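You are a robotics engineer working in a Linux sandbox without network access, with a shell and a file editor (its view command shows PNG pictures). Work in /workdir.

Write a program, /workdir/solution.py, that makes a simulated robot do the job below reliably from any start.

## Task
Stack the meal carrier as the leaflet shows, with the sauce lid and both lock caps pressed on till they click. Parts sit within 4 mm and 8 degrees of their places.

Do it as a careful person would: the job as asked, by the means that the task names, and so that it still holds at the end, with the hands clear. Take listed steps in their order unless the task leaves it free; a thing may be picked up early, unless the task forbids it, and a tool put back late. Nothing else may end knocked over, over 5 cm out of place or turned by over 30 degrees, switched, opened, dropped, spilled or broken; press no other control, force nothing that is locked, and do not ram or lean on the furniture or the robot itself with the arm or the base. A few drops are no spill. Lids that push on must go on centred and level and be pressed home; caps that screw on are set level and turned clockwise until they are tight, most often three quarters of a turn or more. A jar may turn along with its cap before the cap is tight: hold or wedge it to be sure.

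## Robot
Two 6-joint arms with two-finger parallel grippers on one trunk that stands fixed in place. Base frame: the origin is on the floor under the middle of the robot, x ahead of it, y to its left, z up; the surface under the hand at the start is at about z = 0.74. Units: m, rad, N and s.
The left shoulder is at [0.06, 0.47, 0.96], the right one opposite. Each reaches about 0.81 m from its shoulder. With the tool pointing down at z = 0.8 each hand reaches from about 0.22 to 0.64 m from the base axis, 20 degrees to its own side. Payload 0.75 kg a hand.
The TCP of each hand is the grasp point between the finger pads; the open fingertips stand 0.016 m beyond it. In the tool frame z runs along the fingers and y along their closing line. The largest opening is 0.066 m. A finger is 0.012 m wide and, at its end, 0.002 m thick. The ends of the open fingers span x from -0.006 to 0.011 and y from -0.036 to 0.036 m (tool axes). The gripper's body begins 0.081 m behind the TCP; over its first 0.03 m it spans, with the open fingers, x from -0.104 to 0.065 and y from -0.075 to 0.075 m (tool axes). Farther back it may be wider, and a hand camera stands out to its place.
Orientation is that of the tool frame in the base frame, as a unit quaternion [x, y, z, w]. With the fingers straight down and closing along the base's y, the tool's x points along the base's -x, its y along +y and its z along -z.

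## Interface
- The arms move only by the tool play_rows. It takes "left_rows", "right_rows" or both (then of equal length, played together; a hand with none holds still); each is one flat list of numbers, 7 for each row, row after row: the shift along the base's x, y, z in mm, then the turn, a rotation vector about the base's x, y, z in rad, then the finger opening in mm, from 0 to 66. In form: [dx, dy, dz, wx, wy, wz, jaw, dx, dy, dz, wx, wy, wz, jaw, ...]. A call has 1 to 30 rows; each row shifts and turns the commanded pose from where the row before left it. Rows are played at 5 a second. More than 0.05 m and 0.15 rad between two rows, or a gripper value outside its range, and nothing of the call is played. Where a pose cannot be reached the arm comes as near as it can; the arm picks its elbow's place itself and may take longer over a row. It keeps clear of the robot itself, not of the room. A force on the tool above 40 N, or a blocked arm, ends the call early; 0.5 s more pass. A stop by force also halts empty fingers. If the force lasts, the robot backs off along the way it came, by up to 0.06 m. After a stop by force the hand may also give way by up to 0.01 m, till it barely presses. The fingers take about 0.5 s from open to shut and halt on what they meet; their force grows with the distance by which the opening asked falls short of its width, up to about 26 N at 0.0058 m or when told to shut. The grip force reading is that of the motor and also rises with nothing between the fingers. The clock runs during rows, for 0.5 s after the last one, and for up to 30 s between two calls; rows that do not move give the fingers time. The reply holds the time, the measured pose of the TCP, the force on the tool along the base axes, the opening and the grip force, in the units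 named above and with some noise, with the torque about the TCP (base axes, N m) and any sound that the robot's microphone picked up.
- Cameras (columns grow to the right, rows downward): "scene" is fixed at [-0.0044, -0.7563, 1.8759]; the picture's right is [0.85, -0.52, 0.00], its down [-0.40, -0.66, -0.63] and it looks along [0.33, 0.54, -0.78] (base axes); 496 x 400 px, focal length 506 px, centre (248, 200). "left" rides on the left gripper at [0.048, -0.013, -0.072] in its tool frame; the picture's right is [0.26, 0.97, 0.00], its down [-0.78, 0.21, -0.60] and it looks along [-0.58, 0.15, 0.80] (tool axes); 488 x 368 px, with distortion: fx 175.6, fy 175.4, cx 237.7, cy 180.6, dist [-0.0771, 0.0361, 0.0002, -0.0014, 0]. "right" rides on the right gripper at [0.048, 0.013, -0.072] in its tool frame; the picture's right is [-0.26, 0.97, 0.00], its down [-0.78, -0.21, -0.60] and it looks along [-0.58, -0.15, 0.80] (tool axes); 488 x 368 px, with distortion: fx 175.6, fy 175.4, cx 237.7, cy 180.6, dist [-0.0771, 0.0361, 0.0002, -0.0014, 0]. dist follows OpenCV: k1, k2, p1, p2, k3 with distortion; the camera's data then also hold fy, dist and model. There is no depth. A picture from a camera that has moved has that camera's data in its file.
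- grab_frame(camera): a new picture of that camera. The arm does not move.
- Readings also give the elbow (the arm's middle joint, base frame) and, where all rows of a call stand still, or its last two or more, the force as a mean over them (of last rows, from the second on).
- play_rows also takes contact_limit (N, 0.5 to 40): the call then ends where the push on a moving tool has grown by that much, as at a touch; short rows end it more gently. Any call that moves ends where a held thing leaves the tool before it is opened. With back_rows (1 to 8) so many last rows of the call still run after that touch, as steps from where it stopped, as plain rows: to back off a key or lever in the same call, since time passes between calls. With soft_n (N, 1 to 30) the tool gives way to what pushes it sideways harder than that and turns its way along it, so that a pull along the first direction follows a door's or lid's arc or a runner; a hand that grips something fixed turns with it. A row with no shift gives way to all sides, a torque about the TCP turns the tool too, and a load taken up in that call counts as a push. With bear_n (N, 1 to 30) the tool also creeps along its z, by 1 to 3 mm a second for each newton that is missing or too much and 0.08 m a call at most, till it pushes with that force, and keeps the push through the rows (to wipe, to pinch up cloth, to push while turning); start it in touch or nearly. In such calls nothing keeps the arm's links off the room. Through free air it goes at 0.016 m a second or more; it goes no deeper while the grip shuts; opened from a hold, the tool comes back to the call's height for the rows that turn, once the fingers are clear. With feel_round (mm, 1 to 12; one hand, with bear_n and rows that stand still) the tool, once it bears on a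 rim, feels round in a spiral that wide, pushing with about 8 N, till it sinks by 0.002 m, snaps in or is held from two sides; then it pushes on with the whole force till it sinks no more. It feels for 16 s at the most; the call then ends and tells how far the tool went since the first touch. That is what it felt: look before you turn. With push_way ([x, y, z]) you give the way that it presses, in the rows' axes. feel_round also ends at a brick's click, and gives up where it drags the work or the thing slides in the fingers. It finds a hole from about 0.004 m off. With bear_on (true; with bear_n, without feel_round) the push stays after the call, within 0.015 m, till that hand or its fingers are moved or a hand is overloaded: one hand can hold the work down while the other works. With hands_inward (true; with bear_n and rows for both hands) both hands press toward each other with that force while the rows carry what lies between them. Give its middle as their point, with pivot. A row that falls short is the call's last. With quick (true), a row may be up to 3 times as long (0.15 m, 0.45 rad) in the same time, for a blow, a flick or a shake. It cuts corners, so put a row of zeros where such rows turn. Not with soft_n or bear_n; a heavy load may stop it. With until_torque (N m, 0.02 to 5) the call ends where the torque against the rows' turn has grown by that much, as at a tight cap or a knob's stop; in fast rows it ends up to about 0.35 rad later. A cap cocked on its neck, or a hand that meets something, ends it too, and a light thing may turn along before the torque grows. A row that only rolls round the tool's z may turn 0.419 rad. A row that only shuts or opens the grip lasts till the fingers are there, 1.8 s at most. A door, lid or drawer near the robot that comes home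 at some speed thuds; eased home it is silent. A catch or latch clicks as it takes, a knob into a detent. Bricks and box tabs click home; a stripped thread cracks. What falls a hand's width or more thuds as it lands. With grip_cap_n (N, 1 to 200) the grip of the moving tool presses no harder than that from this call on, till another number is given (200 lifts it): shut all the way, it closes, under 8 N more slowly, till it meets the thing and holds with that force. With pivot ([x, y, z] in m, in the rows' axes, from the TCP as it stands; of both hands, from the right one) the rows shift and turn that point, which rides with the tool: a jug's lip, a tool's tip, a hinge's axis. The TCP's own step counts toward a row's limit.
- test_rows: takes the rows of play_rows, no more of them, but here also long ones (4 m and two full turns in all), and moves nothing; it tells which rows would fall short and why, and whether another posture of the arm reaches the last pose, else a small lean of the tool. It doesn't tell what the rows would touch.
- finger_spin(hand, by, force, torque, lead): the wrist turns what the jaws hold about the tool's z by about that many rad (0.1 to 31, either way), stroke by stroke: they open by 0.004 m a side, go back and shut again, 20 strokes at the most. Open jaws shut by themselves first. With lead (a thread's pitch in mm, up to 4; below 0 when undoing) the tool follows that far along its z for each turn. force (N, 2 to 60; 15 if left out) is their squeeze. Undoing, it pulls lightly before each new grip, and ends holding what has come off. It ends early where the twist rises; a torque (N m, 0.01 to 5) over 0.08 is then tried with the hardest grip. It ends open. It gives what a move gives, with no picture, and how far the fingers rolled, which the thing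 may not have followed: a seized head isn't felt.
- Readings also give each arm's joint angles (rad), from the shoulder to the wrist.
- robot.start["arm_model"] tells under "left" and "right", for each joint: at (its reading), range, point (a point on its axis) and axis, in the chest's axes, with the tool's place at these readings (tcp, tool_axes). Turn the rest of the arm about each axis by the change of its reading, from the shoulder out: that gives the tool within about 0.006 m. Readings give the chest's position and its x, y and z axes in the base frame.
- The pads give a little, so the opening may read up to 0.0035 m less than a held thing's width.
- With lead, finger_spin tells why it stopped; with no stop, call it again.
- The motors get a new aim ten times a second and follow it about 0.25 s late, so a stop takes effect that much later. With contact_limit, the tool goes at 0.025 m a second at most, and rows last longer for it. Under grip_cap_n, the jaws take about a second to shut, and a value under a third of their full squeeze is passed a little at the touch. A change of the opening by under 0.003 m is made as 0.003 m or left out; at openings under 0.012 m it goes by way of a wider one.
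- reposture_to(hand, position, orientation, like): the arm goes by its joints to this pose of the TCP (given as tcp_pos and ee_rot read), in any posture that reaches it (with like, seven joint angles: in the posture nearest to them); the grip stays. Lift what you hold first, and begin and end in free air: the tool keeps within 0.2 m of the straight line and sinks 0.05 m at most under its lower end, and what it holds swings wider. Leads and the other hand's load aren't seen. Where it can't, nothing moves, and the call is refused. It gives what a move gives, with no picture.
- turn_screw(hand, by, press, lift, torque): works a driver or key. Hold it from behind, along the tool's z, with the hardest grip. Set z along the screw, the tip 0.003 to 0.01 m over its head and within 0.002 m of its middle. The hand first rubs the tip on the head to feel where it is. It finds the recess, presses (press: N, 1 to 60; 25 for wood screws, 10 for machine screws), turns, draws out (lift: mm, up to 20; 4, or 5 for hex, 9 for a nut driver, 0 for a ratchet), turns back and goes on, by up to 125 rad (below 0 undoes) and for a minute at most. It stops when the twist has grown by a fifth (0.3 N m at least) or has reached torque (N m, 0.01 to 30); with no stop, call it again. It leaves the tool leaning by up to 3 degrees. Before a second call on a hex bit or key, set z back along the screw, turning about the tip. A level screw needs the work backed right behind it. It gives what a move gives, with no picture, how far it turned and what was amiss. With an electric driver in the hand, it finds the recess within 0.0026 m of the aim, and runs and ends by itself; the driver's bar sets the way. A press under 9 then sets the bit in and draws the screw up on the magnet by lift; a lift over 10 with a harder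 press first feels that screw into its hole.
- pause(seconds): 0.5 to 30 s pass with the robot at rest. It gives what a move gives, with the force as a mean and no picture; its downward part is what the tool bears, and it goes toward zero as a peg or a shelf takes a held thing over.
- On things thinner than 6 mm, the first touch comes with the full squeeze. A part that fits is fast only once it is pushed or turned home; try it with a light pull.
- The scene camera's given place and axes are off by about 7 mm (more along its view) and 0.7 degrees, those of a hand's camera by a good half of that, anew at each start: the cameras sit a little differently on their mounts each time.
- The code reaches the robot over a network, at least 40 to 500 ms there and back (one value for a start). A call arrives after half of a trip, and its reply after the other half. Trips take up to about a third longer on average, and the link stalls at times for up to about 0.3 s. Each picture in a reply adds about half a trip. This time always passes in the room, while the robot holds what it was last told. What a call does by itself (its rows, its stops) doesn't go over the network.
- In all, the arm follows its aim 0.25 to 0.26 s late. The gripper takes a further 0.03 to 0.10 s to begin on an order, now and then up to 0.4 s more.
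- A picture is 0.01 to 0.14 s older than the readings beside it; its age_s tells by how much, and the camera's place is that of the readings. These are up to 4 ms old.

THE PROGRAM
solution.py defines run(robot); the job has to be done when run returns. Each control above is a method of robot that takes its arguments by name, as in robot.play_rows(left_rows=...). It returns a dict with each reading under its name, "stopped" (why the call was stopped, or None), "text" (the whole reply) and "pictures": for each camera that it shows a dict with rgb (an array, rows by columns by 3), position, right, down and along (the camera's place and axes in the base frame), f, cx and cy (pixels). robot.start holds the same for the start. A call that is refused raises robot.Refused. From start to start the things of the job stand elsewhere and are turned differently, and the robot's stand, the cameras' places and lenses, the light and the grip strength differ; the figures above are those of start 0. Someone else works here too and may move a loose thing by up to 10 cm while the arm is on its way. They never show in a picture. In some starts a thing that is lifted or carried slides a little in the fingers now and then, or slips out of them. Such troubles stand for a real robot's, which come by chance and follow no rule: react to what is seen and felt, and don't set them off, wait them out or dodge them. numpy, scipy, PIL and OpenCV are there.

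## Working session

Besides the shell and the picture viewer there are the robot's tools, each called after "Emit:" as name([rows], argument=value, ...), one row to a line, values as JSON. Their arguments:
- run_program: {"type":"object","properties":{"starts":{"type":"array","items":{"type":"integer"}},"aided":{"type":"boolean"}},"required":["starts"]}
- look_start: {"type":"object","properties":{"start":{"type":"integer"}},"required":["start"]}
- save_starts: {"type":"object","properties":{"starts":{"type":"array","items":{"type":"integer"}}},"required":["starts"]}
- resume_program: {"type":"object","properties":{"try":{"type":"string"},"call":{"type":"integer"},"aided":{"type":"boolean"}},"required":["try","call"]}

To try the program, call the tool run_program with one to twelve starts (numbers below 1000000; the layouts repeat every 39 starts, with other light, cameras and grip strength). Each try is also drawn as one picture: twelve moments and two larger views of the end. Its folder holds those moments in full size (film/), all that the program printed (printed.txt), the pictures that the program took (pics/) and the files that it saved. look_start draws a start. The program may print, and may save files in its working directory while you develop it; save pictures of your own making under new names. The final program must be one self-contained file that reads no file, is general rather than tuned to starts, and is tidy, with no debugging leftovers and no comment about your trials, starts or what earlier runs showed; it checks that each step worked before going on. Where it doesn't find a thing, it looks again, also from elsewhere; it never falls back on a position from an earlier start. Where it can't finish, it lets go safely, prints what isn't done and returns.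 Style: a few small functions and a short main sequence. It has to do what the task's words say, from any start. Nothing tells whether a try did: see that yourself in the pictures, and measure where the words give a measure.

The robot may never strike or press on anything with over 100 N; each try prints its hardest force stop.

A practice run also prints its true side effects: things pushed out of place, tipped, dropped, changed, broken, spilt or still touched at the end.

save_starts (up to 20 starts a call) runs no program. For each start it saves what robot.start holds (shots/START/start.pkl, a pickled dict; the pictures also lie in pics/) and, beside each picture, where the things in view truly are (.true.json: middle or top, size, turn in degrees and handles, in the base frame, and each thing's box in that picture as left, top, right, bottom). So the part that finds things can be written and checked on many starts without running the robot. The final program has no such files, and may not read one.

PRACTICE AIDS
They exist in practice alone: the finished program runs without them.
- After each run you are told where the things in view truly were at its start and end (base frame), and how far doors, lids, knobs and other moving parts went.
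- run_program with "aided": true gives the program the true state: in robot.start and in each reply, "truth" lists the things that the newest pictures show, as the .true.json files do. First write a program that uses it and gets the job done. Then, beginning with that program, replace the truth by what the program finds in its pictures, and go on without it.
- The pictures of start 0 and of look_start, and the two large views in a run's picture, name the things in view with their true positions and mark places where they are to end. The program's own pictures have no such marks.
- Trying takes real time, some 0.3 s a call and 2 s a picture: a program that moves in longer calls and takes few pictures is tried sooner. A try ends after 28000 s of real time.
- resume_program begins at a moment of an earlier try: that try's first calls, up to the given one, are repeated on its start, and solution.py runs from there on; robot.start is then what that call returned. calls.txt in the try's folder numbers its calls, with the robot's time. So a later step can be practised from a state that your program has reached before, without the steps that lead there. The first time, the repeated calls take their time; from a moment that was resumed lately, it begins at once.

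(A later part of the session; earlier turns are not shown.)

```bash
cd /workdir; cat src/6_planner* src/7_job*
```

```text
# ---------------------------------------------------------------- finding room for the arms

SLEEVE = Tube(32, 0, 0, 300, step=16).skin
BACK = shift(z=-0.07)       # from a grip, back along the fingers
LIFT = shift(z=0.04)


def arm_skin(arm, q, hand):
    """Points on the hand (given in the tool's frame) and on the forearm, for the joint readings q."""
    frames = arm.links(q)
    return np.concatenate([carry(frames[-1], hand), carry(frames[2], SLEEVE)], axis=-2)


def loaded_hand(arm):
    """Points on the gripper and on what it holds, in the tool's frame."""
    hand = hand_shape(round(arm.width / MM if arm.held else arm.jaw)).skin
    return np.vstack([hand, carry(arm.held.local, arm.held.shape.skin[::2])]) if arm.held else hand


class Room:
    """What an arm has to keep clear of: some points, the table, the trunk and the unseen far corner."""

    def __init__(self, clouds):
        self.tree = cKDTree(np.vstack(clouds), balanced_tree=False, compact_nodes=False)

    def gaps(self, points):
        x, y, z = np.moveaxis(points, -1, 0)
        return np.min([self.tree.query(points, distance_upper_bound=0.035)[0].clip(None, 0.035), z - TABLE,
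                       np.maximum(x - 0.12, np.maximum(z - 1, abs(y) - 0.25)), np.maximum(0.72 - x, y + 0.58)], axis=0)

    def crowding(self, arm, q, opening):
        """The cost of how near things come at these postures; fingertips may come nearer than the rest."""
        hand = hand_shape(opening).skin
        hand = hand[hand[:, 2] < 0.008]
        leeway = np.r_[np.interp(hand[:, 2], [-0.06, 0], [1, 1.7]), np.ones(len(SLEEVE))]
        gap = (self.gaps(arm_skin(arm, q, hand)) * leeway).min()
        return 8 * max(0, 1 - gap / 0.022) ** 2 if gap > 0.0065 else np.inf

    def passable(self, arm, hand, ends, gaps, margin):
        """Whether the way between two postures keeps the margin, or at least gains room away from its ends."""
        travel = size(np.diff(arm_skin(arm, np.linspace(*ends, 5), hand[::40]), axis=0)).sum(0).max()
        shares = spread(0, 1, 0.012 / (travel + 1e-9))
        need = np.minimum(gaps[0] + 0.1 * travel * shares, gaps[1] + 0.1 * travel * (1 - shares)).clip(None, margin)
        q = ends[0] + shares[:, None] * (ends[1] - ends[0])
        if arm.held:
            tilts = tilt_of(arm.links(q)[-1] @ arm.held.local)
            if tilts.max() > max(tilts[[0, -1]]) + 20 * DEG:
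                return False
        return all((self.gaps(arm_skin(arm, q[i::4], hand)).min(1) > need[i::4] - 0.003).all()
                   for i in range(min(4, len(q))))

    def route(self, arm, goal, margin):
        """Postures that lead to the goal, by a lazily checked road map. None if there are none."""
        hand, ends = loaded_hand(arm), np.array([arm.q, goal])
        gaps = self.gaps(arm_skin(arm, ends, hand)).min(1)
        if self.passable(arm, hand, ends, gaps, margin):
            return [goal]
        nodes = waypoints(arm, ends)
        room = self.gaps(arm_skin(arm, nodes, hand[::3])).min(1)
        nodes, gaps = np.vstack([ends, nodes[room > margin]]), np.r_[gaps, room[room > margin]]
        lengths, checked = size((nodes[:, None] - nodes) * [1, 1.2, 0.8, 0.4, 0.4, 0.3]) + 0.05, set()
        for _ in range(200):
            before, path = dijkstra(lengths, indices=0, return_predecessors=True)[1], [1]
            if before[1] < 0:
                return None
            while path[0]:
                path.insert(0, before[path[0]])
            for edge in zip(path, path[1:]):
                if edge not in checked and not self.passable(arm, hand, nodes[[*edge]], gaps[[*edge]], margin):
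                    lengths[edge] = np.inf
                    break
                checked.add(edge)
            else:
                return list(nodes[path[1:]])
        return None


def waypoints(arm, ends, count=90):
    """Postures above, and a little beside, the direct way between two postures."""
    T = arm.links(ends[0] + DICE.uniform(-0.5, 1.5, (600, 1)).clip(0, 1) * (ends[1] - ends[0]))[-1]
    inward = unit((arm.shoulder - T[:, :3, 3]) * [1, 1, 0]) * DICE.uniform(0, 0.15, (600, 1))
    aside = (inward + DICE.normal(0, 0.04, (600, 3))) * DICE.uniform(-0.3, 1, (600, 1)).clip(0)
    T[:, :3, 3] += aside + DICE.uniform(0, 0.27, (600, 1)) * [0, 0, 1]
    q = arm.joints(T)
    return q[np.isfinite(arm.strain(q)) & (T[:, 2, 3] < 1.12)][:count]


def cheapest(costs, extra):
    """The index with the least cost plus extra cost, where the extra is dear to work out and never negative."""
    best, least = None, np.inf
    for index in zip(*np.unravel_index(np.argsort(costs, axis=None), costs.shape)):
        if not costs[index] < least:
            break
        total = costs[index] + extra(*index)
        if total < least:
            best, least = index, total
    return best


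def effort(arm, T):
    """The cost of runs of tool poses (along the last axis but two) for the arm, from its joints and its tilt."""
    q = arm.joints(T)
    unbroken = (abs(np.diff(q, axis=-2)) < 1.2).all((-1, -2))
    return np.where(unbroken, arm.strain(q).max(-1), np.inf) + (tilt_of(-T[..., 0, :, :]) / (42 * DEG)) ** 2


Plan = namedtuple("Plan", "arm grip reach course")


def choose(arms, world, part, courses, prices=0):
    """The best arm and grip to take the part with, and the best of the courses (runs of its poses) to give it."""
    grips, leans = part.hold.grips, part.hold.leans
    takes = part.pose() @ grips[:, None] @ leans
    takes = np.stack([takes, takes @ BACK @ shift(z=0.035), takes @ BACK, LIFT @ takes], axis=2)
    cocked = abs((part.pose() @ grips)[:, None, 2, 1]) / (4 * DEG)
    taking = np.array([effort(arm, takes) + size(turn_of(leans)) / (2 * DEG) + cocked for arm in arms])
    costs = taking.min(-1)[:, None] + np.zeros((len(courses), 1)) + prices

    def puts(course, grip):
        T = courses[course] @ grips[grip]
        return np.concatenate([T, T[..., -1:, :, :] @ np.array([BACK @ shift(z=0.035), BACK])], axis=-3)

    for a, grip in zip(*np.nonzero(np.isfinite(taking.min(-1)))):
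        costs[a, :, grip] += effort(arms[a], puts(slice(None), grip)) if cocked[grip] < 5 else np.inf
    rooms = [Room([other.skin() for other in world.others(without)]) for without in (None, part)]
    known = {}

    def crowding(a, stage, T):
        key = a, stage, (T[[0, -1]].round(3) + 0.0).tobytes()
        if key not in known:
            known[key] = rooms[stage].crowding(arms[a], arms[a].joints(T), part.hold.opening)
        return known[key]

    def extra(a, course, grip):
        first = crowding(a, 0, takes[grip, taking[a, grip].argmin(), :3])
        return first if first == np.inf else first + crowding(a, 1, puts(course, grip))

    best = cheapest(costs, extra)
    if best is None:
        return None
    a, course, grip = best
    return Plan(arms[a], grips[grip], grips[grip] @ leans[taking[a, grip].argmin()], course)


def vantage(arm, room, points, screens, ranges, shun):
    """A posture in which the arm's camera sees the points, if it can from another side than the places to shun."""
    spot = (points.min(0) + points.max(0)) / 2
    bearing, dip, distance, roll = (grid.ravel() for grid in np.meshgrid(
        np.arange(0, 360, 20) * DEG, np.array([25, 38, 51, 64, 77]) * DEG, ranges, np.array([0, 140, 180, 220]) * DEG))
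    sights = shift(*spot) @ about(2, bearing) @ about(1, 90 * DEG + dip) @ shift(z=-distance)
    q = arm.joints(sights @ about(2, roll) @ about(1, 9 * DEG) @ shift(*-arm.camera.local[:3, 3]))
    costs = arm.strain(q) + ((dip - 46 * DEG) / (25 * DEG)) ** 2 + (distance - ranges[0]) / 0.06 + np.sin(roll) ** 2
    for place in shun:
        costs += 4 * (sights[:, :3, 2] @ unit(spot - place)).clip(0) ** 2

    def extra(i):
        if room.gaps(arm_skin(arm, q[i], hand_shape(66).skin)).min() < 0.026:
            return np.inf
        hidden = [solid.hides(carry(inv(T), points), carry(inv(T), sights[i, None, :3, 3])[0])
                  for shape, T in screens for solid in shape.solids]
        return 5 * np.any(hidden, axis=0).mean() if hidden else 0

    best = cheapest(costs, extra)
    return None if best is None else q[best]


# ---------------------------------------------------------------- looking, taking and setting down

# Right-hand poses that together show the whole table: x, y, z, bearing, tilt, roll. The first is the place of rest.
SURVEY = [(0.30, -0.44, 1.05, 10, 0, 0), (0.50, -0.50, 1.05, -10, 22, 10), (0.42, -0.36, 1.06, 15, 0, -85),
          (0.50, -0.22, 1.05, 5, 20, -10), (0.37, -0.16, 1.05, 25, 48, 0), (0.40, -0.12, 1.04, 80, 18, 0),
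          (0.29, -0.14, 1.04, -10, 5, 0), (0.42, -0.38, 1.07, -15, -8, 10)]
WORKPLACE = np.array([0.318, 0.0])     # where both hands reach over the frame's rods
WORK_AREA = rim(0.135, TABLE, 0.01) + [*WORKPLACE, 0]


def survey_posture(arm, x, y, z, bearing, tilt, roll):
    return arm.joints(shift(x, y * arm.sign, z) @ about(2, bearing * arm.sign * DEG)
                      @ about(1, np.pi - tilt * DEG) @ about(2, roll * arm.sign * DEG))


class Cell:
    """The two arms and what they know of the table."""

    def __init__(self, robot):
        self.robot, self.world, self.arms = robot, World(), []
        self.arms += [Arm(robot, self.world.belief, side, self.arms) for side in ("left", "right")]
        self.bounds = None      # corners of an area that is sure to be table

    def other(self, arm):
        return self.arms[arm is self.arms[0]]

    def room(self, arm, *clouds):
        other = self.other(arm)
        return Room([part.skin() for part in self.world.others(arm.held)]
                    + [arm_skin(other, other.q, loaded_hand(other)), *clouds])

    def move(self, arm, q):
        room = self.room(arm)
        path = np.isfinite(q).all() and (room.route(arm, q, 0.022) or room.route(arm, q, 0.008))
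        if not path or not arm.follow(path):
            raise Trouble("there is no free way")

    def park(self, arm):
        q = survey_posture(arm, *SURVEY[0])
        if size(q - arm.q) > 0.15:
            self.move(arm, q)

    def grab(self, arm):
        other = self.other(arm)
        picture = self.robot.grab_frame(camera=arm.side)["pictures"][arm.side]
        return View(arm, picture, [(hand_shape(round(other.width / MM)), other.pose())])

    def look(self, arm, part):
        """Take a picture and learn from it. Tells how well the part fits it; None if it is out of sight."""
        view = self.grab(arm)
        near = [other for other in self.world.others() if size(other.pose()[:2, 3] - part.pose()[:2, 3]) < 0.2]
        match = self.world.update(view, near, suspect=None if part is self.other(arm).held else part).get(part)
        return match and match.quality

    def sweep(self, arm):
        """Pictures from all of the arm's survey poses."""
        views = []
        for place in SURVEY:
            arm.follow([survey_posture(arm, *place)])
            views.append(self.grab(arm))
        arm.follow([survey_posture(arm, *SURVEY[0])])
        return views

    def survey(self):
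        """Calibrate the arms and find all parts."""
        for arm in self.arms:
            T = shift(x=-0.02, z=max(0, 1.04 - arm.pose()[2, 3])) @ arm.pose()
            wrist = T[:3, 3] - HAND * T[:3, 2] - arm.shoulder
            arm.line(shift(*wrist * min(0, 0.59 / size(wrist) - 1)) @ T, 0.03)
            arm.follow([survey_posture(arm, *SURVEY[0])])
        views = [view for arm in self.arms for view in self.sweep(arm)]
        start = self.world.belief.cov.copy()
        self.world.calibrate(views)
        chart = Chart(views)
        for part in self.world.parts:
            if not part.parent:
                self.spot(part, chart, 0.2)
        self.world.replay(views, start)
        for part in self.world.parts:
            if not part.known and part.hold:
                self.find(part)
        outlines = np.vstack([part.skin() for part in self.world.others() if part.name != "leaflet"])[:, :2]
        self.bounds = outlines.min(0), outlines.max(0)

    def spot(self, part, chart, least):
        """Search the chart for the part. Tells whether it is there."""
        rating, T = self.world.search(part, chart)
        if rating > least:
            if part.shape.turns == 2 and T[:3, 0] @ part.pose()[:3, 0] < 0:
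                T = T @ about(2, np.pi)
            part.reset(T, part.doubt(*(0.1, 2, 3, 0.3) if tilt_of(T) < 0.01 else (5, 5, 3, 3)))
            for other in self.world.parts:
                other.known |= other.rides_on(part)
        return rating > least

    def view_of(self, points, ranges, shun=(), part=None):
        """A picture of some points, in a list, taken by the nearest free hand that can get a sight of them."""
        for arm in sorted(self.arms, key=lambda arm: size(arm.shoulder - points[0])):
            if not arm.held:
                self.park(self.other(arm))
                arm.jaw = 66
                q = vantage(arm, self.room(arm), points, self.world.screens(part), ranges, shun)
                if q is not None:
                    self.move(arm, q)
                    view = self.grab(arm)
                    self.world.update(view, self.world.others(part))
                    return [view]
        return []

    def close_views(self, part):
        """Pictures of the part's last place from two sides, about at right angles."""
        points = part.skin()[::20]
        ranges = [0.13 + np.ptp(points, axis=0).max() * 0.9, 0.24, 0.33]
        views = self.view_of(points, ranges, (), part)
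        for eye in [view.pose[:3, 3] for view in views]:
            views += self.view_of(points, ranges, [eye, np.r_[2 * points.mean(0)[:2] - eye[:2], eye[2]]], part)
        return views

    def far_views(self, part):
        """Pictures of the whole table, from other places each time."""
        places = np.array(corners((0.33, 0.56), (0.42, 0.14, -0.14, -0.42), [TABLE])) + DICE.normal(0, 0.02, (8, 3))
        return [view for place in sorted(places, key=lambda place: place[1])
                for view in self.view_of(place[None], [0.3, 0.36], [place + DICE.normal(size=3)], part)]

    def find(self, part):
        """Look for a part again: round its last place, then all over the table."""
        if part.parent and part.parent.name == "board":
            part = part.parent
        last, views = part.pose()[:2, 3], self.close_views(part) if part.known else []
        if not views or not self.spot(part, Chart(views, last - 0.16, last + 0.16), 0.3):
            views = self.far_views(part)
            if not views or not self.spot(part, Chart(views), 0.2):
                raise Trouble(f"the {part.name} is nowhere to be seen")
            last, views = part.pose()[:2, 3], self.close_views(part)
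            if views:
                self.spot(part, Chart(views, last - 0.05, last + 0.05), 0.25)
        for view in views:
            self.world.update(view, [part])

    def approach(self, arm, part, reach):
        """Bring the open fingers round the part in stages, looking at each."""
        self.move(arm, arm.joints(part.pose() @ reach @ BACK))
        part.loosen(part.doubt(0.3, 2, 3, 0.3))
        for back, onward in ((0.07, 0.032), (0.032, 0.002), (0.002, None)):
            quality = self.look(arm, part)
            off = size((inv(arm.pose()) @ part.pose() @ reach)[:3, 3] - [0, 0, back])
            if quality is not None and quality < SEEN or off > 0.007 + 0.2 * back:
                arm.line(arm.pose() @ BACK @ shift(z=back), 0.025)
                raise Trouble("it is not where it was")
            if onward:
                arm.line(part.pose() @ reach @ shift(z=-onward), contact_limit=20)
        arm.home_in(part.pose() @ reach, 0.0011)

    def pick(self, part, plan):
        arm, hold = plan.arm, part.hold
        self.park(self.other(arm))
        arm.jaw = hold.opening
        self.approach(arm, part, plan.reach)
        arm.grip(0)
        if not max(0.0007, hold.width - 0.005) < arm.width < hold.width + 0.003:
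            self.withdraw(arm, hold.opening)
            raise Trouble("the fingers missed it")
        slip = inv(hold.pads) @ inv(arm.pose()) @ part.pose() @ plan.grip @ hold.pads
        slip = pose(slip[:3, 3] * [1, 0, 1], turn_of(slip) * [0, 1, 0])
        part.reset(arm.pose() @ hold.pads @ slip @ inv(plan.grip @ hold.pads),
                   SLIDE * [1.5, 0.5, 3 if part.shape.turns else 1, 0.6, 1, 0.6], arm, plan.grip @ hold.pads)
        arm.held = part

    def raise_clear(self, arm):
        """Raise the held part clear of what stands close round it."""
        skin = arm.held.skin()
        round_it = np.vstack([other.skin() for other in self.world.others(arm.held)])
        round_it = round_it[cKDTree(skin[:, :2]).query(round_it[:, :2], distance_upper_bound=0.01)[0] < 0.01]
        height = round_it[:, 2].max(initial=0) + 0.007 - skin[:, 2].min()
        arm.line(shift(z=max(height, LIFT[2, 3])) @ arm.pose(), 0.01)

    def lift(self, arm):
        self.raise_clear(arm)
        if (self.look(arm, arm.held) or 0) < SEEN:
            raise Trouble("it is not held as it should be")

    def withdraw(self, arm, opening):
        arm.grip(opening)
        arm.line(arm.pose() @ BACK, 0.025)

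    def release(self, arm, T, sigma, base=None):
        """Let go of what the arm holds; it is taken to come to rest at T."""
        part, arm.held = arm.held, None
        part.reset(T, sigma, base)
        self.withdraw(arm, part.hold.opening)

    def set_down(self, arm, reserved=WORK_AREA):
        """Leave the held part at a free place on the table, clear of the reserved points."""
        part, room = arm.held, self.room(arm)
        spots, prices = free_spots(self, part, reserved, arm)
        tools = spots @ inv(part.local)
        tools = np.stack([LIFT @ tools, tools, tools @ BACK], axis=1)
        best = cheapest(prices + effort(arm, tools), lambda i: room.crowding(arm, arm.joints(tools[i]), part.hold.opening))
        if best is None:
            raise Trouble("there is no place to set it down")
        self.move(arm, arm.joints(tools[best][0]))
        self.look(arm, part)
        arm.line(spots[best] @ inv(part.local), 0.01, contact_limit=20)
        arm.press(spots[best] @ inv(part.local), 1)
        self.release(arm, spots[best], part.doubt(0.1, 4, 4, 0.2))
        if (self.look(arm, part) or 0) < SEEN:
            self.find(part)

    def put_aside(self, part, reserved=WORK_AREA):
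        """Take a part to a free place on the table where it is easy to pick up."""
        spots, prices = map(np.concatenate, zip(*(free_spots(self, part, reserved, arm) for arm in self.arms)))
        plan = choose(self.arms, self.world, part, np.stack([LIFT @ spots, spots], axis=1), prices[:, None])
        if not plan:
            raise Trouble("it cannot be reached")
        self.pick(part, plan)
        self.lift(plan.arm)
        self.set_down(plan.arm, reserved)

    def free_hands(self):
        """Set down whatever is held, and open a hand that has lost its load."""
        for arm in self.arms:
            if arm.held:
                self.raise_clear(arm)
                self.set_down(arm)
            elif arm.jaw == 0:
                self.withdraw(arm, 30)

    def retire(self):
        """End with both hands empty and clear, as far as that can be done."""
        for step in [self.free_hands] * 2 + [functools.partial(self.park, arm) for arm in self.arms * 2]:
            with contextlib.suppress(Trouble):
                step()


# Tilts at which to leave a fallen lock cap, and their prices: so that it stands up, lies handier, or falls on its side.
TIPPED_CAP = [(16, 0), (90, 15), (112, 25)]


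def free_spots(cell, part, reserved, arm):
    """The best poses in which an arm can leave a part on the table, and their prices."""
    taken = cKDTree(np.vstack([other.skin() for other in cell.world.others(part)] + [reserved])[:, :2])
    low, high = np.maximum(cell.bounds[0] + 0.04, [0.25, -0.46]), np.minimum(cell.bounds[1] - 0.04, [0.62, 0.55])
    places = np.array(corners(spread(low[0], high[0], 0.02), spread(low[1], high[1], 0.02), [TABLE]))
    off_work, off_shoulder, off_now = (size(places[:, :2] - p[:2]) for p in (WORKPLACE, arm.shoulder, part.pose()[:, 3]))
    places = places[(off_work > 0.135) & (off_shoulder < 0.575) & (off_now > 0.03)]
    yaws = np.arange(0, 180, 30 if part.shape.turns else 180) * DEG
    spots = (shift(*places.T)[:, None] @ about(2, yaws)).reshape(-1, 4, 4)
    outline = part.shape.skin[::len(part.shape.skin) // 80 + 1]
    gaps = taken.query(carry(spots, outline)[..., :2], distance_upper_bound=0.07)[0].min(1).clip(None, 0.07)
    reach = size(spots[:, :2, 3] - arm.shoulder[:2])
    prices = 10 * (1 - gaps / 0.07) ** 2 + ((reach - 0.42) / 0.15) ** 2 + 3 * size(spots[:, :2, 3] - part.pose()[:2, 3])
    best = [i for i in np.argsort(prices)[:40] if gaps[i] > 0.01][::1 if part.shape.turns else 4]
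    ways = about(2, np.arange(0, 360, 180 if part.shape.turns else 20) * DEG)
    extras = np.zeros(len(ways))
    if part.name == "lock cap" and tilt_of(part.pose()) > 1:
        homeward = np.array([-(ways[:, :3, 0] @ unit(arm.shoulder - spots[i, :3, 3])) for i in best]).reshape(-1, len(ways))
        extras = np.concatenate([price + 3 * homeward * (tilt == 90) for tilt, price in TIPPED_CAP], axis=1)
        ways = np.concatenate([ways @ about(1, tilt * DEG) for tilt, _ in TIPPED_CAP])
        ways = shift(z=-carry(ways, part.shape.skin)[..., 2].min(1)) @ ways
    return (spots[best, None] @ ways).reshape(-1, 4, 4), (prices[best, None] + extras).ravel()
```

```bash
cd /workdir; cat src/8_task*; cat dev/tail.py; cat dev/lg.sh; cat build.sh
```

```text
# ---------------------------------------------------------------- the frame

ROD, ROD_TOP = 0.071, 0.938


def off_workplace(T):
    """How far frame poses lie from the workplace, as a share of what is allowed."""
    return size(T[..., :2, 3] - WORKPLACE) / 0.03


def drags(frame):
    """Courses on which the frame trails behind one of its rods to the workplace, and which rod leads (0 or 1)."""
    courses, rods = [], []
    for rod in (0, 1):
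        start = frame.pose() @ about(2, rod * np.pi)
        grip = (start @ shift(x=ROD))[:3, 3]
        ways = np.array(corners(spread(0.22, 0.44, 0.011), spread(-0.12, 0.12, 0.011), [grip[2]])) - grip
        ways = ways[:, None] * np.linspace(0, 1, 7)[:, None]
        heading = np.arctan2(ways[:, -1:, 1], ways[:, -1:, 0])
        skew = 2 * np.arctan(np.tan((yaw_of(start) - heading) / 2) * np.exp(-size(ways) / 0.16))
        T = shift(*np.moveaxis(grip + ways, -1, 0)) @ about(2, heading + skew) @ shift(x=-ROD) @ about(2, rod * np.pi)
        courses.append(T[(off_workplace(T[:, -1]) < 0.55) & (abs(skew[:, 0]) < 125 * DEG)])
        rods += [rod] * len(courses[-1])
    return np.concatenate(courses), np.array(rods)


def blockers(world, frame, course):
    """The parts in the way of the frame on a course, and the ground that it needs."""
    foot = frame.shape.skin[frame.shape.skin[:, 2] < 0.001][::5]
    ground = carry(course, foot).reshape(-1, 3)
    tree = cKDTree(ground[:, :2])
    return [part for part in world.others(frame)
            if part.hold and tree.query(part.skin()[::5, :2], distance_upper_bound=0.02)[0].min() < 0.02], ground


def bring_frame(cell, frame):
    """One step toward having the frame at the workplace: clear a part out of its way, or drag it there."""
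    courses, rods = drags(frame)
    prices = np.array([3 * len(blockers(cell.world, frame, course)[0]) for course in courses]) + 3 * off_workplace(courses[:, -1])
    on_rod = frame.hold.grips[:, 0, 3] < 0
    plan = choose(cell.arms, cell.world, frame, courses, np.where(rods[:, None] == on_rod, prices[:, None], np.inf))
    if not plan:
        raise Trouble("its rods cannot be reached")
    arm, course = plan.arm, courses[plan.course]
    parts, ground = blockers(cell.world, frame, course)
    if parts:
        return attempt(cell, Cell.put_aside, parts[0], np.vstack([ground, WORK_AREA]))
    cell.pick(frame, plan)
    for T in course:
        arm.line(shift(z=0.016) @ T @ plan.grip, 0.012, touching=True, rest=0)
    arm.line(course[-1] @ plan.grip, 0.008, touching=True)
    cell.release(arm, course[-1], frame.doubt(0.1, 10, 10, 0.2))
    cell.find(frame)


# ---------------------------------------------------------------- stacking

Seat = namedtuple("Seat", "base local entry snaps")
SEATED = (0.2, 0.6, 0.8, 0.3)     # the play of a part in its seat: tilt, turn, sideways, height


def seat(base, height, entry, x=0, yaw=0, snaps=False):
    """A part's place on another, and from how far above it is lowered in; in mm and degrees."""
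    return Seat(base, shift(x * MM, 0, height * MM) @ about(2, yaw * DEG), entry * MM, snaps)


def hover(seat):
    """How far above its seat a part is clear of the rods."""
    return max(seat.entry + 0.015, ROD_TOP + 0.007 - (seat.base.pose() @ seat.local)[2, 3])


def astray(part, T, tilt):
    """Whether the part is away from the pose T."""
    error = inv(T) @ part.pose()
    yaw = np.sin(yaw_of(error)) * bool(part.shape.turns)
    return size(error[:2, 3]) > 0.004 or abs(error[2, 3]) > 0.0035 or tilt_of(error) > tilt * DEG or abs(yaw) > 0.1


def inspect(cell, part, base, arms, touched=False):
    """Look at a held part and at what it goes on; both may have shifted, the more so if they have touched."""
    part.loosen(SLIDE * (1.2 if touched else 0.5), inv(part.local) @ part.hold.pads)
    for other in cell.world.others():
        if base.rides_on(other):
            other.loosen(other.doubt(0, 0.3, 0.3, 0) * (2 if touched else 1) * (0.5 if other.parent else 1))
    return max(cell.look(arm, part) or 0 for arm in arms)


def post_watcher(cell, arm, part, tool, seat):
    """Bring the other hand's camera to where it sees the part go in, out of the working arm's way."""
    watcher, hand = cell.other(arm), loaded_hand(arm)
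    poses = np.array([tool(height) for height in spread(0, hover(seat), 0.04)] + [tool(0) @ BACK])
    postures = arm.joints(poses)
    swept = arm_skin(arm, postures[np.isfinite(postures).all(1)], hand).reshape(-1, 3)
    points = carry(tool(seat.entry - 0.01) @ part.local, part.shape.edges[::4, :3])
    screens = [(hand_shape(round(arm.width / MM)), tool(seat.entry))]
    screens += [(other.shape, other.pose()) for other in cell.world.others(part) if other.pose()[2, 3] > 0.743]
    watcher.jaw = 66
    q = vantage(watcher, cell.room(watcher, swept), points, screens, [0.17, 0.2, 0.23, 0.27],
                [(tool(seat.entry) @ arm.camera.local)[:3, 3]])
    if q is not None:
        cell.move(watcher, q)
    return watcher


def line_up(cell, arm, part, tool, seat):
    """Hold the part over its seat, post the other hand to watch, and make sure that the stack is still there."""
    cell.move(arm, arm.joints(tool(hover(seat))))
    pile = [other for other in cell.world.others() if other.root() is seat.base.root()]
    for other in pile:
        other.quality = 0
    if inspect(cell, part, seat.base, [arm]) < SEEN:
        raise Trouble("it is not held as it should be")
    watcher = post_watcher(cell, arm, part, tool, seat)
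    cell.look(watcher, part)
    if max(other.quality for other in pile) < SEEN:
        raise Trouble("the frame is not where it was", seat.base.root())
    arm.line(tool(hover(seat)))
    return watcher


def insert(cell, arm, part, seat):
    """Lower the held part into its seat, watched from two sides, and press it home if it snaps."""
    def goal(height):
        return shift(z=height) @ seat.base.pose() @ seat.local

    def tool(height):
        return goal(height) @ dither @ inv(part.local)

    dither = np.eye(4)
    watcher = line_up(cell, arm, part, tool, seat)
    depth = seat.entry - 0.026 if seat.entry > 0.04 else 0
    for miss in range(5):
        dither = twist(DICE.uniform(-1, 1, 6) * part.doubt(0, 1.5, 1.2, 0) * (miss > 1))
        arm.line(tool(seat.entry), contact_limit=22)
        inspect(cell, part, seat.base, [arm, watcher])
        arm.home_in(tool(seat.entry), 0.0006)
        arm.heard = ""
        arm.line(tool(depth + 0.002), 0.005, touching=True, contact_limit=22)
        arm.press(tool(depth), 2)
        inspect(cell, part, seat.base, [arm, watcher], touched=True)
        if "snap" not in arm.heard and astray(part, goal(depth), 10):
            continue
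        dither = np.eye(4)
        if depth:
            arm.line(tool(0.003), 0.01, touching=True, contact_limit=22)
            arm.press(tool(0), 2)
        for force in (7, 10, 13, 16):
            if seat.snaps and "snap" not in arm.heard:
                arm.press(tool(0), force)
        part.snapped = "snap" in arm.heard
        if part.snapped or not seat.snaps:
            arm.press(tool(0), 0)
            cell.release(arm, goal(0), part.doubt(*SEATED), seat.base)
            return watcher
    raise Trouble("it does not go in")


def sits(part, seat):
    return part.snapped if seat.snaps else not astray(part, seat.base.pose() @ seat.local, 4)


def level(part):
    """Whether a part stands straight enough to go to its seat in one grip; a wall is straightened by the pads."""
    return tilt_of(part.pose()) < (25 if part.hold.width < 0.005 else 5) * DEG


def stack(cell, part, seat):
    """Take a part to its seat, by way of a handier place if need be, and check that it sits there."""
    if sits(part, seat):
        return part.reset(seat.base.pose() @ seat.local, part.doubt(*SEATED), seat.base)
    turns = about(2, np.arange(0, 360, 180 if part.shape.turns else 15) * DEG)
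    seats = seat.base.pose() @ seat.local @ turns
    courses = shift(z=np.array([hover(seat), seat.entry, 0])) @ seats[:, None]
    for moves_left in range(3, -1, -1):
        if not level(part):
            cell.find(part)
        plan = level(part) and choose(cell.arms, cell.world, part, courses)
        if plan:
            break
        if not moves_left:
            raise Trouble("no grip suits its place")
        cell.put_aside(part)
    cell.pick(part, plan)
    cell.lift(plan.arm)
    seat = seat._replace(local=seat.local @ turns[plan.course])
    watcher = insert(cell, plan.arm, part, seat)
    seen = max(cell.look(arm, part) or 0 for arm in (plan.arm, watcher))
    if not sits(part, seat) or seen < 0.25 and not seat.snaps:
        raise Trouble("it does not sit right")


def attempt(cell, action, part, *arguments):
    """Try an action on a part a few times; after each mishap free the hands and find the part again."""
    lost = None
    for _ in range(5):
        try:
            if lost:
                cell.free_hands()
                cell.find(lost)
            return action(cell, part, *arguments)
        except Trouble as trouble:
            print(f"{part.name}: {trouble}")
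            lost = trouble.lost or part
    raise Trouble(f"gave up on the {part.name}")


def all_round(height):
    return shift(z=height * MM) @ about(2, np.arange(0, 180, 15) * DEG)


def list_parts(world):
    """Enter the parts, those that are easiest to find first. Gives the frame and the leaflet's steps."""
    leaning = (0, *(sign * tilt for tilt in (15, 25, 33, 39, 43, 47) for sign in (-1, 1)))
    world.add("leaflet", leaflet_shape(), 0)
    pots = []
    for colour in ("blue", "yellow", "red"):
        bearings = np.array([20, 32] if colour == "blue" else [5, 18, 32])
        walls = about(2, np.r_[bearings, -bearings, 180 + bearings, 180 - bearings] * DEG) @ shift(0, 0.0563, 0.0395)
        pots.append(world.add(colour + " pot", pot_shape(colour), 60, hold(walls, (-25, -12, 0, 12, 25), 3, 26)))
    blue, yellow, red = pots
    lids = [world.add("lid", lid_shape(), 60, hold(all_round(11), leaning, 18, 44)) for _ in pots]
    rods = np.concatenate([shift(x) @ all_round(125) for x in (ROD, -ROD)])
    frame = world.add("frame", frame_shape(), 62, hold(rods, (45, 60), 4, 44, depth=34))
    board = world.add("board", board_shape(), 0)
    divider = world.add("divider", divider_shape(), 5, hold(shift(np.array([-0.015, 0, 0.015]), 0, 0.0255), leaning[:7],
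                                                             3, 26, leans=(0, -7, 7, -14, 14, -21, 21)))
    divider.reset(shift(0, 0.05, 0.009), divider.doubt(0.5, 0.5, 1, 0.2), board)
    handle = world.add("handle", handle_shape(), 15, hold(shift(z=[0.0352]), leaning, 17, 44, depth=9))
    tub = world.add("sauce tub", puck_shape(20, 28, "yellow").circle(18, 28), 22, hold(all_round(19), leaning, 39, 62))
    sauce_lid = world.add("sauce lid", puck_shape(23.4, 9.4, "green"), 25, hold(all_round(7.5), leaning, 46, 66))
    caps = [world.add("lock cap", cap_shape(), 15, hold(all_round(13.5), leaning + (-55, 55, -65, 65, -78, 78, -90, 90, -110, 110, -145, 145), 19, 38)) for _ in range(2)]
    return frame, [
        (blue, seat(frame, 5, 163)), (divider, seat(blue, 3, 57, yaw=90)), (lids[0], seat(blue, 41, 20)),
        (yellow, seat(frame, 62, 106)), (tub, seat(yellow, 3, 13)), (sauce_lid, seat(tub, 22.4, 10, snaps=True)),
        (lids[1], seat(yellow, 41, 20)), (red, seat(frame, 119, 49)), (lids[2], seat(red, 41, 20)),
        (handle, seat(frame, 176, 29)),
        (caps[0], seat(frame, 185, 18, x=71, snaps=True)), (caps[1], seat(frame, 185, 18, x=-71, snaps=True))]


def run(robot):
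    cell = Cell(robot)
    frame, steps = list_parts(cell.world)
    try:
        cell.survey()
        for _ in range(8):
            if off_workplace(frame.pose()) > 1:
                attempt(cell, bring_frame, frame)
        while steps:
            attempt(cell, stack, *steps[0])
            steps.pop(0)
    except Trouble as trouble:
        print(f"Stopped: {trouble}. Not stacked: {', '.join(part.name for part, _ in steps)}.")
    cell.retire()


# ---- development logging (not part of the final file)
import pickle, time, traceback
_NAMES={'blue pot':'blue carrier pot','yellow pot':'yellow carrier pot','red pot':'red carrier pot','lid':'carrier lid','frame':'carrier frame','handle':'carrier handle','leaflet':'meal carrier leaflet','board':'drying board','divider':'pot divider'}
_LOG=[];_TXT=[];_S={'n':0,'clock':0,'truth':[],'cell':None}
def _say(*a): _TXT.append('%4d %6.1f '%(_S['n'],_S['clock'])+' '.join(str(x) for x in a))
def _f(v,k=1000,n=1): return '['+' '.join('%.*f'%(n,x*k) for x in np.ravel(v))+']'
class _Spy:
    def __init__(s,r): s.r=r;s.start=r.start;s.Refused=r.Refused
    def __getattr__(s,name):
        def call(**k):
            _S['n']+=1;d=getattr(s.r,name)(**k);_S['clock']=d.get('clock',_S['clock'])
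            e={a:b for a,b in d.items() if a!='pictures'}
            if d.get('pictures'):
                e['pictures']={c:{a:b for a,b in p.items() if a!='rgb'} for c,p in d['pictures'].items()};_S['truth']=d.get('truth') or []
            _LOG.append(('call',_S['n'],name,k,e))
            if d.get('stopped') or d.get('heard') or 'out of reach' in d.get('text',''): _say('   *',name,'stopped:',d.get('stopped'),'heard:',d.get('heard'),'OOR' if 'out of reach' in d.get('text','') else '')
            return d
        return call
def _snap(cell):
    B=cell.world.belief.bodies;ix=lambda b:B.index(b) if b is not None else None
    out=[]
    for b in B:
        d={k:(v.copy() if isinstance(v,np.ndarray) else v) for k,v in b.__dict__.items() if isinstance(v,(np.ndarray,float,int,bool,str))}
        for k in('parent','held'):
            if hasattr(b,k): d[k]=('ref',ix(getattr(b,k)))
        out.append(d)
    return cell.world.belief.cov.copy(),out
def _err(p):
    c=[t for t in _S['truth'] if t['name']==_NAMES.get(p.name,p.name)]
    if not c: return None
    X=p.pose();m=carry(X,(p.shape.skin.min(0)+p.shape.skin.max(0))[None]/2)[0]
    t=min(c,key=lambda t:size(m-t['centre']))
    return m-t['centre'],((yaw_of(X)/DEG-t['yaw']+90)%180-90 if p.shape.turns else 0),t
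def _tell(p):
    e=_err(p)
    if e is None: return '%s z%.0f t%.0f'%(p.name,p.pose()[2,3]*1000,tilt_of(p.pose())/DEG)
    return '%s err%s y%.1f t%.0f/%d true%s foot%.0f'%(p.name,_f(e[0]),e[1],tilt_of(p.pose())/DEG,e[2]['tilt'],_f(e[2]['centre'][:2],n=0),e[2]['foot_top_z'][0]*1000)
def _wrap(owner,name,before=None,after=None):
    f=owner[name] if isinstance(owner,dict) else getattr(owner,name)
    def g(*a,**k):
        if before: before(*a,**k)
        r=f(*a,**k)
        if after: after(r,*a,**k)
        return r
    owner.__setitem__(name,g) if isinstance(owner,dict) else setattr(owner,name,g)
_M={}
def _keep(r,w,view,parts,*a,**k): _M.clear();_M.update(r)
_wrap(World,'update',after=_keep)
def _look0(cell,arm,part,*a,**k): _LOG.append(('snap',_S['n']+1,arm.side,cell.world.belief.bodies.index(part),_snap(cell)));_S['was']=part.pose()
def _look1(r,cell,arm,part,*a,**k):
    m=_M.get(part);base=_S.get('base')
    _say('  look',arm.side[0],'q%.2f w%.0f'%(m.quality,m.weight) if m else 'unseen','moved',_f(part.pose()[:3,3]-_S['was'][:3,3]),_tell(part),
         *(['|','q%.2f'%_M[base].quality if _M.get(base) else 'unseen',_tell(base)] if base is not None and base is not part else []))
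_wrap(Cell,'look',_look0,_look1)
_wrap(Cell,'survey',after=lambda r,c:_say('survey',' | '.join('%s %s'%(p.name,_f(p.pose()[:3,3],n=0)) for p in c.world.others())))
_wrap(World,'search',after=lambda r,w,p,*a,**k:_say('  search',p.name,'%.2f'%r[0],r[1] is not None and _f(r[1][:3,3],n=0)))
_wrap(Cell,'pick',lambda c,p,plan:_say('pick',p.name,plan.arm.side,'tilt %.0f'%(tilt_of(-p.pose()@plan.reach)/DEG)),lambda r,c,p,plan:_say('  width %.1f'%(plan.arm.width*1000)))
_wrap(Cell,'find',lambda c,p,*a,**k:_say('find',p.name))
_wrap(Cell,'put_aside',lambda c,p,*a:(_S.update(base=None),_say('aside',p.name)))
_wrap(globals(),'stack',lambda c,p,s:(_S.update(base=s.base),_say('STACK',p.name)))
_wrap(Cell,'release',lambda c,arm,*a,**k:_say('  release'))
def _home(r,arm,T,*a,**k): _say('  home',_f(T[:3,3]-arm.pose()[:3,3]),_f(turn_of(T@inv(arm.pose())),1/DEG))
_wrap(Arm,'home_in',after=_home)
_wrap(Arm,'press',after=lambda r,arm,T,f,*a,**k:_say('  press',f,_f(T[:3,3]-arm.pose()[:3,3]),_f(turn_of(T@inv(arm.pose())),1/DEG)))
_wrap(Cell,'__init__',after=lambda r,c,*a:_S.update(cell=c))
_print=print
def print(*a): _say('!!',*a);_print(*a)
_run=run
def run(robot):
    t=time.process_time()
    try: _run(_Spy(robot))
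    except Exception: print(traceback.format_exc()[-700:])
    _say('end cpu %.0f'%(time.process_time()-t))
    open('log.txt','w').write('\n'.join(_TXT)+'\n');pickle.dump(_LOG,open('log.pkl','wb'))
#!/bin/sh
# lg.sh run from to
awk -v a=$2 -v b=$3 '$1>=a && $1<=b' /workdir/runs/$1/log.txt | sed -e 's/ | unseen.*//' -e 's/moved \[[^]]*\] //' -e 's/  */ /g' -e 's/play_rows stopped: //' | cut -c1-${4:-170}
#!/bin/sh
cd /workdir
if [ "$1" = final ]; then cat src/[0-9]_*.py > solution.py; else cat src/[0-9]_*.py dev/tail.py > solution.py; fi
python -c "import solution"
```

```bash
cd /workdir; cat dev/dbg.py; cat dev/p2.py; cat dev/plan.py; dev/lg.sh 026_start88 0 1000 200 | head -60
```

```text
"""restore a logged look and redo it offline"""
from lib import *
NAMES={'blue pot':'blue carrier pot','yellow pot':'yellow carrier pot','red pot':'red carrier pot','lid':'carrier lid','frame':'carrier frame','handle':'carrier handle','leaflet':'meal carrier leaflet','board':'drying board','divider':'pot divider'}
class Run:
    def __init__(s,name):
        s.dir='/workdir/runs/'+name;s.L=pickle.load(open(s.dir+'/log.pkl','rb'))
        s.calls={e[1]:e for e in s.L if e[0]=='call'};s.snaps={e[1]:e for e in s.L if e[0]=='snap'}
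        s.files=dict(zip([n for n,e in s.calls.items() if e[4].get('pictures')],[f for f in sorted(glob.glob(s.dir+'/pics/*.png'),key=lambda f:int(os.path.basename(f).split('_')[0])) if '/000_' not in f]))
        s.start=next(e[4] for e in s.L if e[0]=='call' and 'clock' in e[4])
    def picture(s,n):
        (side,p),=s.calls[n][4]['pictures'].items()
        return side,dict(p,rgb=cv2.imread(s.files[n])[...,::-1])
    def grab_frame(s,camera): return {'pictures':{camera:s.picture(s.n)[1]}}
    def restore(s,n):
        s.n=n;_,_,side,ip,(cov,B)=s.snaps[n]
        cell=Cell(s);list_parts(cell.world);bodies=cell.world.belief.bodies;cell.world.belief.cov=cov.copy()
        for b,d in zip(bodies,B):
            for k,v in d.items(): setattr(b,k,(None if v[1] is None else bodies[v[1]]) if isinstance(v,tuple) else v.copy() if isinstance(v,np.ndarray) else v)
            if getattr(b,'name','')=='board': b.shape=board_shape()
        s.truth=s.calls[n][4].get('truth') or []
        return cell,cell.arms[side=='right'],bodies[ip]
    def err(s,p):
        c=[t for t in s.truth if t['name']==NAMES.get(p.name,p.name)]
        if not c: return None
        X=p.pose();m=carry(X,(p.shape.skin.min(0)+p.shape.skin.max(0))[None]/2)[0];t=min(c,key=lambda t:size(m-t['centre']))
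        return ((m-t['centre'])/MM).round(1),round(tilt_of(X)/DEG),t['tilt']
def overlay(cell,view,parts,k=2,mask=False):
    im=canvas(view,k,mask)
    for p in parts:
        T=p.pose();e,sp=view.visible(p.shape,T,cell.world.screens()+view.screens)
        if len(e)<3: continue
        rel=inv(view.pose)@T;_,px,nr,w=view.trace(e,rel);off,cl=view.nearest_edges(px,nr,1.5);sup=cl/(1+(off/.83)**2)**2
        for P,u in zip(px,sup): cv2.circle(im,tuple(int(round(x)) for x in (P+.5)*k-.5),1,(0,255,0) if u>.5 else (0,255,255) if u>.2 else (0,0,255),-1)
        if len(sp):
            for P,u in zip(view.pixels(carry(rel,sp[:,:3])),view.colour_match(sp,rel)): cv2.drawMarker(im,tuple(int(round(x)) for x in (P+.5)*k-.5),(255,255,0) if u>.3 else (255,0,255),0,5)
    return im
def redo(run,n,k=2,crop=True,size_=(480,360)):
    cell,arm,part=run.restore(n);view=cell.grab(arm);cell.grab=lambda a:view;q=cell.look(arm,part)
    print(run.dir[-10:],n,part.name,q,run.err(part))
    im=overlay(cell,view,[part],k);raw=canvas(view,k,False)
    if crop:
        px=view.pixels(carry(inv(view.pose),part.skin()[::10]))*k;c=((px.min(0)+px.max(0))/2);w,h=size_
        x=int(np.clip(c[0]-w/2,0,im.shape[1]-w));y=int(np.clip(c[1]-h/2,0,im.shape[0]-h));im=im[y:y+h,x:x+w];raw=raw[y:y+h,x:x+w]
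    cv2.putText(im,'%s %d'%(run.dir.split('start')[1],n),(4,14),0,.5,(255,255,255),1)
    return raw,im
if __name__=='__main__':
    ims=[]
    for a in sys.argv[1:]:
        r,ns=a.split(':');R=Run(r)
        for n in ns.split(','): ims.append(redo(R,int(n))[1])
    tile(ims,3,'/workdir/v/dbg.png')
from plan import *
import lib
ch=lib.choose;N=[]
def choose2(arms,world,part,courses,prices=0):
    r=ch(arms,world,part,courses,prices)
    if r is None and part.name==sys.argv[2]:
        grips,leans=part.hold.grips,part.hold.leans
        takes=part.pose()@grips[:,None]@leans
        takes=np.stack([takes,takes@BACK@shift(z=.035),takes@BACK,LIFT@takes],axis=2)
        puts=courses[:,None]@grips[:,None]
        puts=np.concatenate([puts,puts[:,:,-1:]@np.array([BACK@shift(z=.035),BACK])],axis=2)
        rooms=[Room([o.skin() for o in world.others(w)]) for w in (None,part)]
        import builtins;P=builtins.print
        P(part.name,part.pose()[:3,3],len(courses))
        for a in arms:
            e=effort(a,takes).min(-1);p=effort(a,puts)
            ok=np.isfinite(e);P(a.side,'takes',ok.sum(),'puts',np.isfinite(p).sum(),'both',np.isfinite(p+e).sum())
            for g in np.where(ok)[0][::max(1,ok.sum()//14)]:
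                P('   tilt %.0f'%(tilt_of(-takes[g,0,0])/DEG),'yaw %.0f'%(yaw_of(part.pose()@grips[g]@about(1,np.pi))/DEG),'e %.1f'%e[g],'crowd',rooms[0].crowding(a,a.joints(takes[g,0,:3]),part.hold.opening),'puts',np.isfinite(p[:,g]).sum())
        P([(o.name,o.pose()[:2,3].round(3).tolist()) for o in world.others()])
        N.append(1)
        if len(N)>=int(sys.argv[3]): raise SystemExit
    return r
lib.choose=choose2
test(int(sys.argv[1]),1)
"""planner test: ideal arms, perfect sight"""
from lib import *
NAMES={'blue pot':'blue carrier pot','yellow pot':'yellow carrier pot','red pot':'red carrier pot','lid':'carrier lid','frame':'carrier frame','handle':'carrier handle','leaflet':'meal carrier leaflet','board':'drying board','divider':'pot divider'}
import json
def layout(i): return json.load(open('/workdir/data/truth.json'))[str(i)]
class Robot:
    Refused=KeyError
    def __init__(s,i):
        s.start=pickle.load(open(f'/workdir/shots/{i}/start.pkl','rb'));s.d=dict(s.start);s.L={k:Linkage(Belief(),k) for k in('left','right')};s.P={};s.clock=0;s.pics=0
        for k,a in s.L.items(): a.read(s.d);s.P[k]=a.links(a.q-SAG)[-1]
    def play_rows(s,contact_limit=None,**kw):
        s.d=dict(s.d,stopped=None,text='',heard='snap');s.clock+=.9
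        for k,a in s.L.items():
            if k+'_rows' in kw:
                T=s.P[k]
                for r in np.reshape(kw[k+'_rows'],(-1,7)):
                    assert size(r[:3])<50 and size(r[3:6])<.15,r
                    p=T[:3,3]+r[:3]/1000;T=pose(turn=r[3:6])@T;T[:3,3]=p;s.clock+=max(.2,size(r[:3])/25*bool(contact_limit))
                    q=a.joints(T);assert np.isfinite(q).all();a.q=a.q+0;a.q=np.clip(a.q,q+SAG-FRICTION,q+SAG+FRICTION)
                s.P[k]=T;s.d[k+'_joint angles']=np.insert(a.q,2,0);s.d[k+'_tcp_pos']=a.pose()[:3,3];s.d[k+'_grip_width']=r[6]/1000 or s.want
        return s.d
def test(i,verbose=0):
    T=layout(i);rb=Robot(i);out=[];t0=time.time()
    def survey(cell):
        for arm in cell.arms: arm.follow([survey_posture(arm,*SURVEY[0])])
        left=list(T)
        for p in cell.world.parts:
            c=[t for t in left if t['name']==NAMES.get(p.name,p.name)]
            if p.name=='divider': p.known=True;continue
            if c:
                t=c[0];left.remove(t);X=true_pose(t)
                if t['tilt']>80: b=[u for u in T if 'board' in u['name']][0]['centre'];X=max((shift(*t['centre'])@about(2,(t['yaw']+k)*DEG)@LYING for k in(90,-90)),key=lambda X:X[:3,2]@(X[:3,3]-b))
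                elif t['tilt']: X=shift(z=.006)@X
            elif p.name=='board': X=true_pose([t for t in T if 'div' in t['name']][0])@shift(0,-.05,-.009)
            elif p.name=='leaflet': X=shift(max(.76,max(t['centre'][0] for t in T if abs(t['centre'][1])<.25)+.17),.05,.74)@about(2,-np.pi/2)
            else: X=shift(.3,-.55-.06*len(out),.74);out.append('MISSING '+p.name)
            p.reset(X,np.zeros(6));p.known=True
        o=np.vstack([p.skin() for p in cell.world.others() if p.name!='leaflet'])[:,:2];cell.bounds=o.min(0),o.max(0)
    def look(cell,arm,part):
        rb.pics+=1
        for p in cell.world.parts: p.quality=1
        return 1
    def find(c,p):
        X=p.pose()
        if p.name=='lock cap' and tilt_of(X)<.5: p.reset(shift(X[0,3],X[1,3],.74),np.zeros(6))
    pick0,aside0=ORIG
    def pick(cell,part,plan):
        rb.want=part.hold.width;X=part.pose()@plan.reach
        out.append('%s:%s%d%s'%(part.name.split()[-1][:3] if 'sauce' not in part.name else 's'+part.name[6],plan.arm.side[0],tilt_of(-X)/DEG+.5,'' if np.allclose(plan.grip,plan.reach) else '~%d'%(size(turn_of(inv(plan.grip)@plan.reach))/DEG+.5)));pick0(cell,part,plan)
    def aside(cell,part,*r): out.append('(');aside0(cell,part,*r);out.append(')')
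    Cell.survey,Cell.look,Cell.find,Cell.pick,Cell.put_aside=survey,look,find,pick,aside
    import lib;lib.print=lambda *a:out.append('!!'+' '.join(map(str,a)))
    try: run(rb)
    except Exception as e:
        if verbose: raise
        out.append('CRASH '+repr(e))
    print(i,' '.join(out),'sim %d pics %d cpu %d'%(rb.clock,rb.pics,time.time()-t0),flush=True)
ORIG=Cell.pick,Cell.put_aside
if __name__=='__main__':
    for i in eval(sys.argv[1]): test(i,len(sys.argv)>2)
 38 59.7 search leaflet 0.37 [842 100 740]
 38 59.7 search blue pot 0.34 [346 273 740]
 38 59.7 search yellow pot 0.44 [589 285 740]
 38 59.7 search red pot 0.44 [470 498 740]
 38 59.7 search lid 0.63 [344 -101 740]
 38 59.7 search lid 0.62 [353 -246 740]
 38 59.7 search lid 0.55 [580 -76 740]
 38 59.7 search frame 0.46 [618 95 740]
 38 59.7 search board 0.56 [526 -249 740]
 38 59.7 search handle 0.39 [412 79 740]
 38 59.7 search sauce tub 0.33 [689 -126 740]
 38 59.7 search sauce lid 0.50 [688 -197 740]
 38 59.7 search lock cap 0.40 [352 -377 740]
 38 59.7 search lock cap 0.32 [587 -353 740]
 38 59.7 survey leaflet [839 100 740] | blue pot [346 274 740] | yellow pot [588 284 740] | red pot [470 496 740] | lid [344 -101 740] | lid [353 -246 740] | lid [580 -76 740] | frame [617 95 740] | b
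 38 59.7 aside lid
 38 59.7 pick lid left tilt 25
 40 93.8 look l q0.54 w171 lid err[-1.2 -5.2 0.2] y0.0 t0/0 true[344 -96] foot740
 42 96.7 look l q0.56 w167 lid err[-1.3 -4.7 0.2] y0.0 t0/0 true[344 -96] foot740
 44 99.3 look l q0.60 w158 lid err[-1.7 -4.6 0.2] y0.0 t0/0 true[344 -96] foot740
 48 104.2 home [0.1 0.2 0.9] [0.4 0.1 -0.3]
 49 105.7 width 17.5
 51 107.6 look l q0.73 w127 lid err[-1.6 -6.1 0.2] y0.0 t3/1 true[342 -91] foot771
 54 118.2 look l q0.60 w125 lid err[9.3 -4.4 3.5] y0.0 t1/2 true[612 451] foot772
 56 123.4 press 1 [-0.4 -0.5 -2.6] [-0.2 0.1 -0.1]
 56 123.4 release
 59 126.4 look l q0.55 w177 lid err[9.2 -3.5 0.0] y0.0 t0/0 true[611 448] foot740
 59 126.4 aside handle
 59 126.4 pick handle left tilt 15
 62 135.8 look l q0.35 w156 handle err[2.2 -7.0 -0.1] y-1.1 t0/0 true[408 85] foot740
 64 139.0 look l q0.36 w166 handle err[2.2 -7.7 -0.1] y-1.0 t0/0 true[408 85] foot740
 66 141.7 look l q0.37 w163 handle err[1.9 -8.0 -0.1] y-0.9 t0/0 true[408 85] foot740
 68 144.5 home [-0.2 -0.3 0.4] [0.2 -0.0 -0.2]
 69 146.0 width 16.3
 71 147.9 look l q0.49 w111 handle err[1.6 -8.9 1.7] y-0.6 t2/0 true[408 88] foot775
 73 153.0 look l q0.38 w114 handle err[6.5 -2.4 3.9] y-0.9 t1/2 true[317 530] foot771
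 75 158.1 press 1 [-1.0 0.1 0.6] [0.1 -0.0 -0.1]
 75 158.1 release
 78 161.1 look l q0.37 w158 handle err[5.1 -3.1 0.0] y-1.2 t0/0 true[322 526] foot740
 78 161.1 !! frame: its rods cannot be reached
 78 161.1 find frame
 83 175.0 search frame 0.51 [617 95 740]
 83 175.0 !! frame: its rods cannot be reached
 83 175.0 find frame
 87 186.1 search frame 0.51 [617 95 740]
 87 186.1 !! frame: its rods cannot be reached
 87 186.1 find frame
 91 197.1 search frame 0.52 [617 95 740]
 91 197.1 !! frame: its rods cannot be reached
 91 197.1 find frame
 95 208.6 search frame 0.51 [617 95 740]
 95 208.6 !! frame: its rods cannot be reached
 95 208.6 !! Stopped: gave up on the frame. Not stacked: blue pot, divider, lid, yellow pot, sauce tub, sauce lid, lid, red pot, lid, handle, lock cap, lock cap.
 96 213.9 end cpu 106
```

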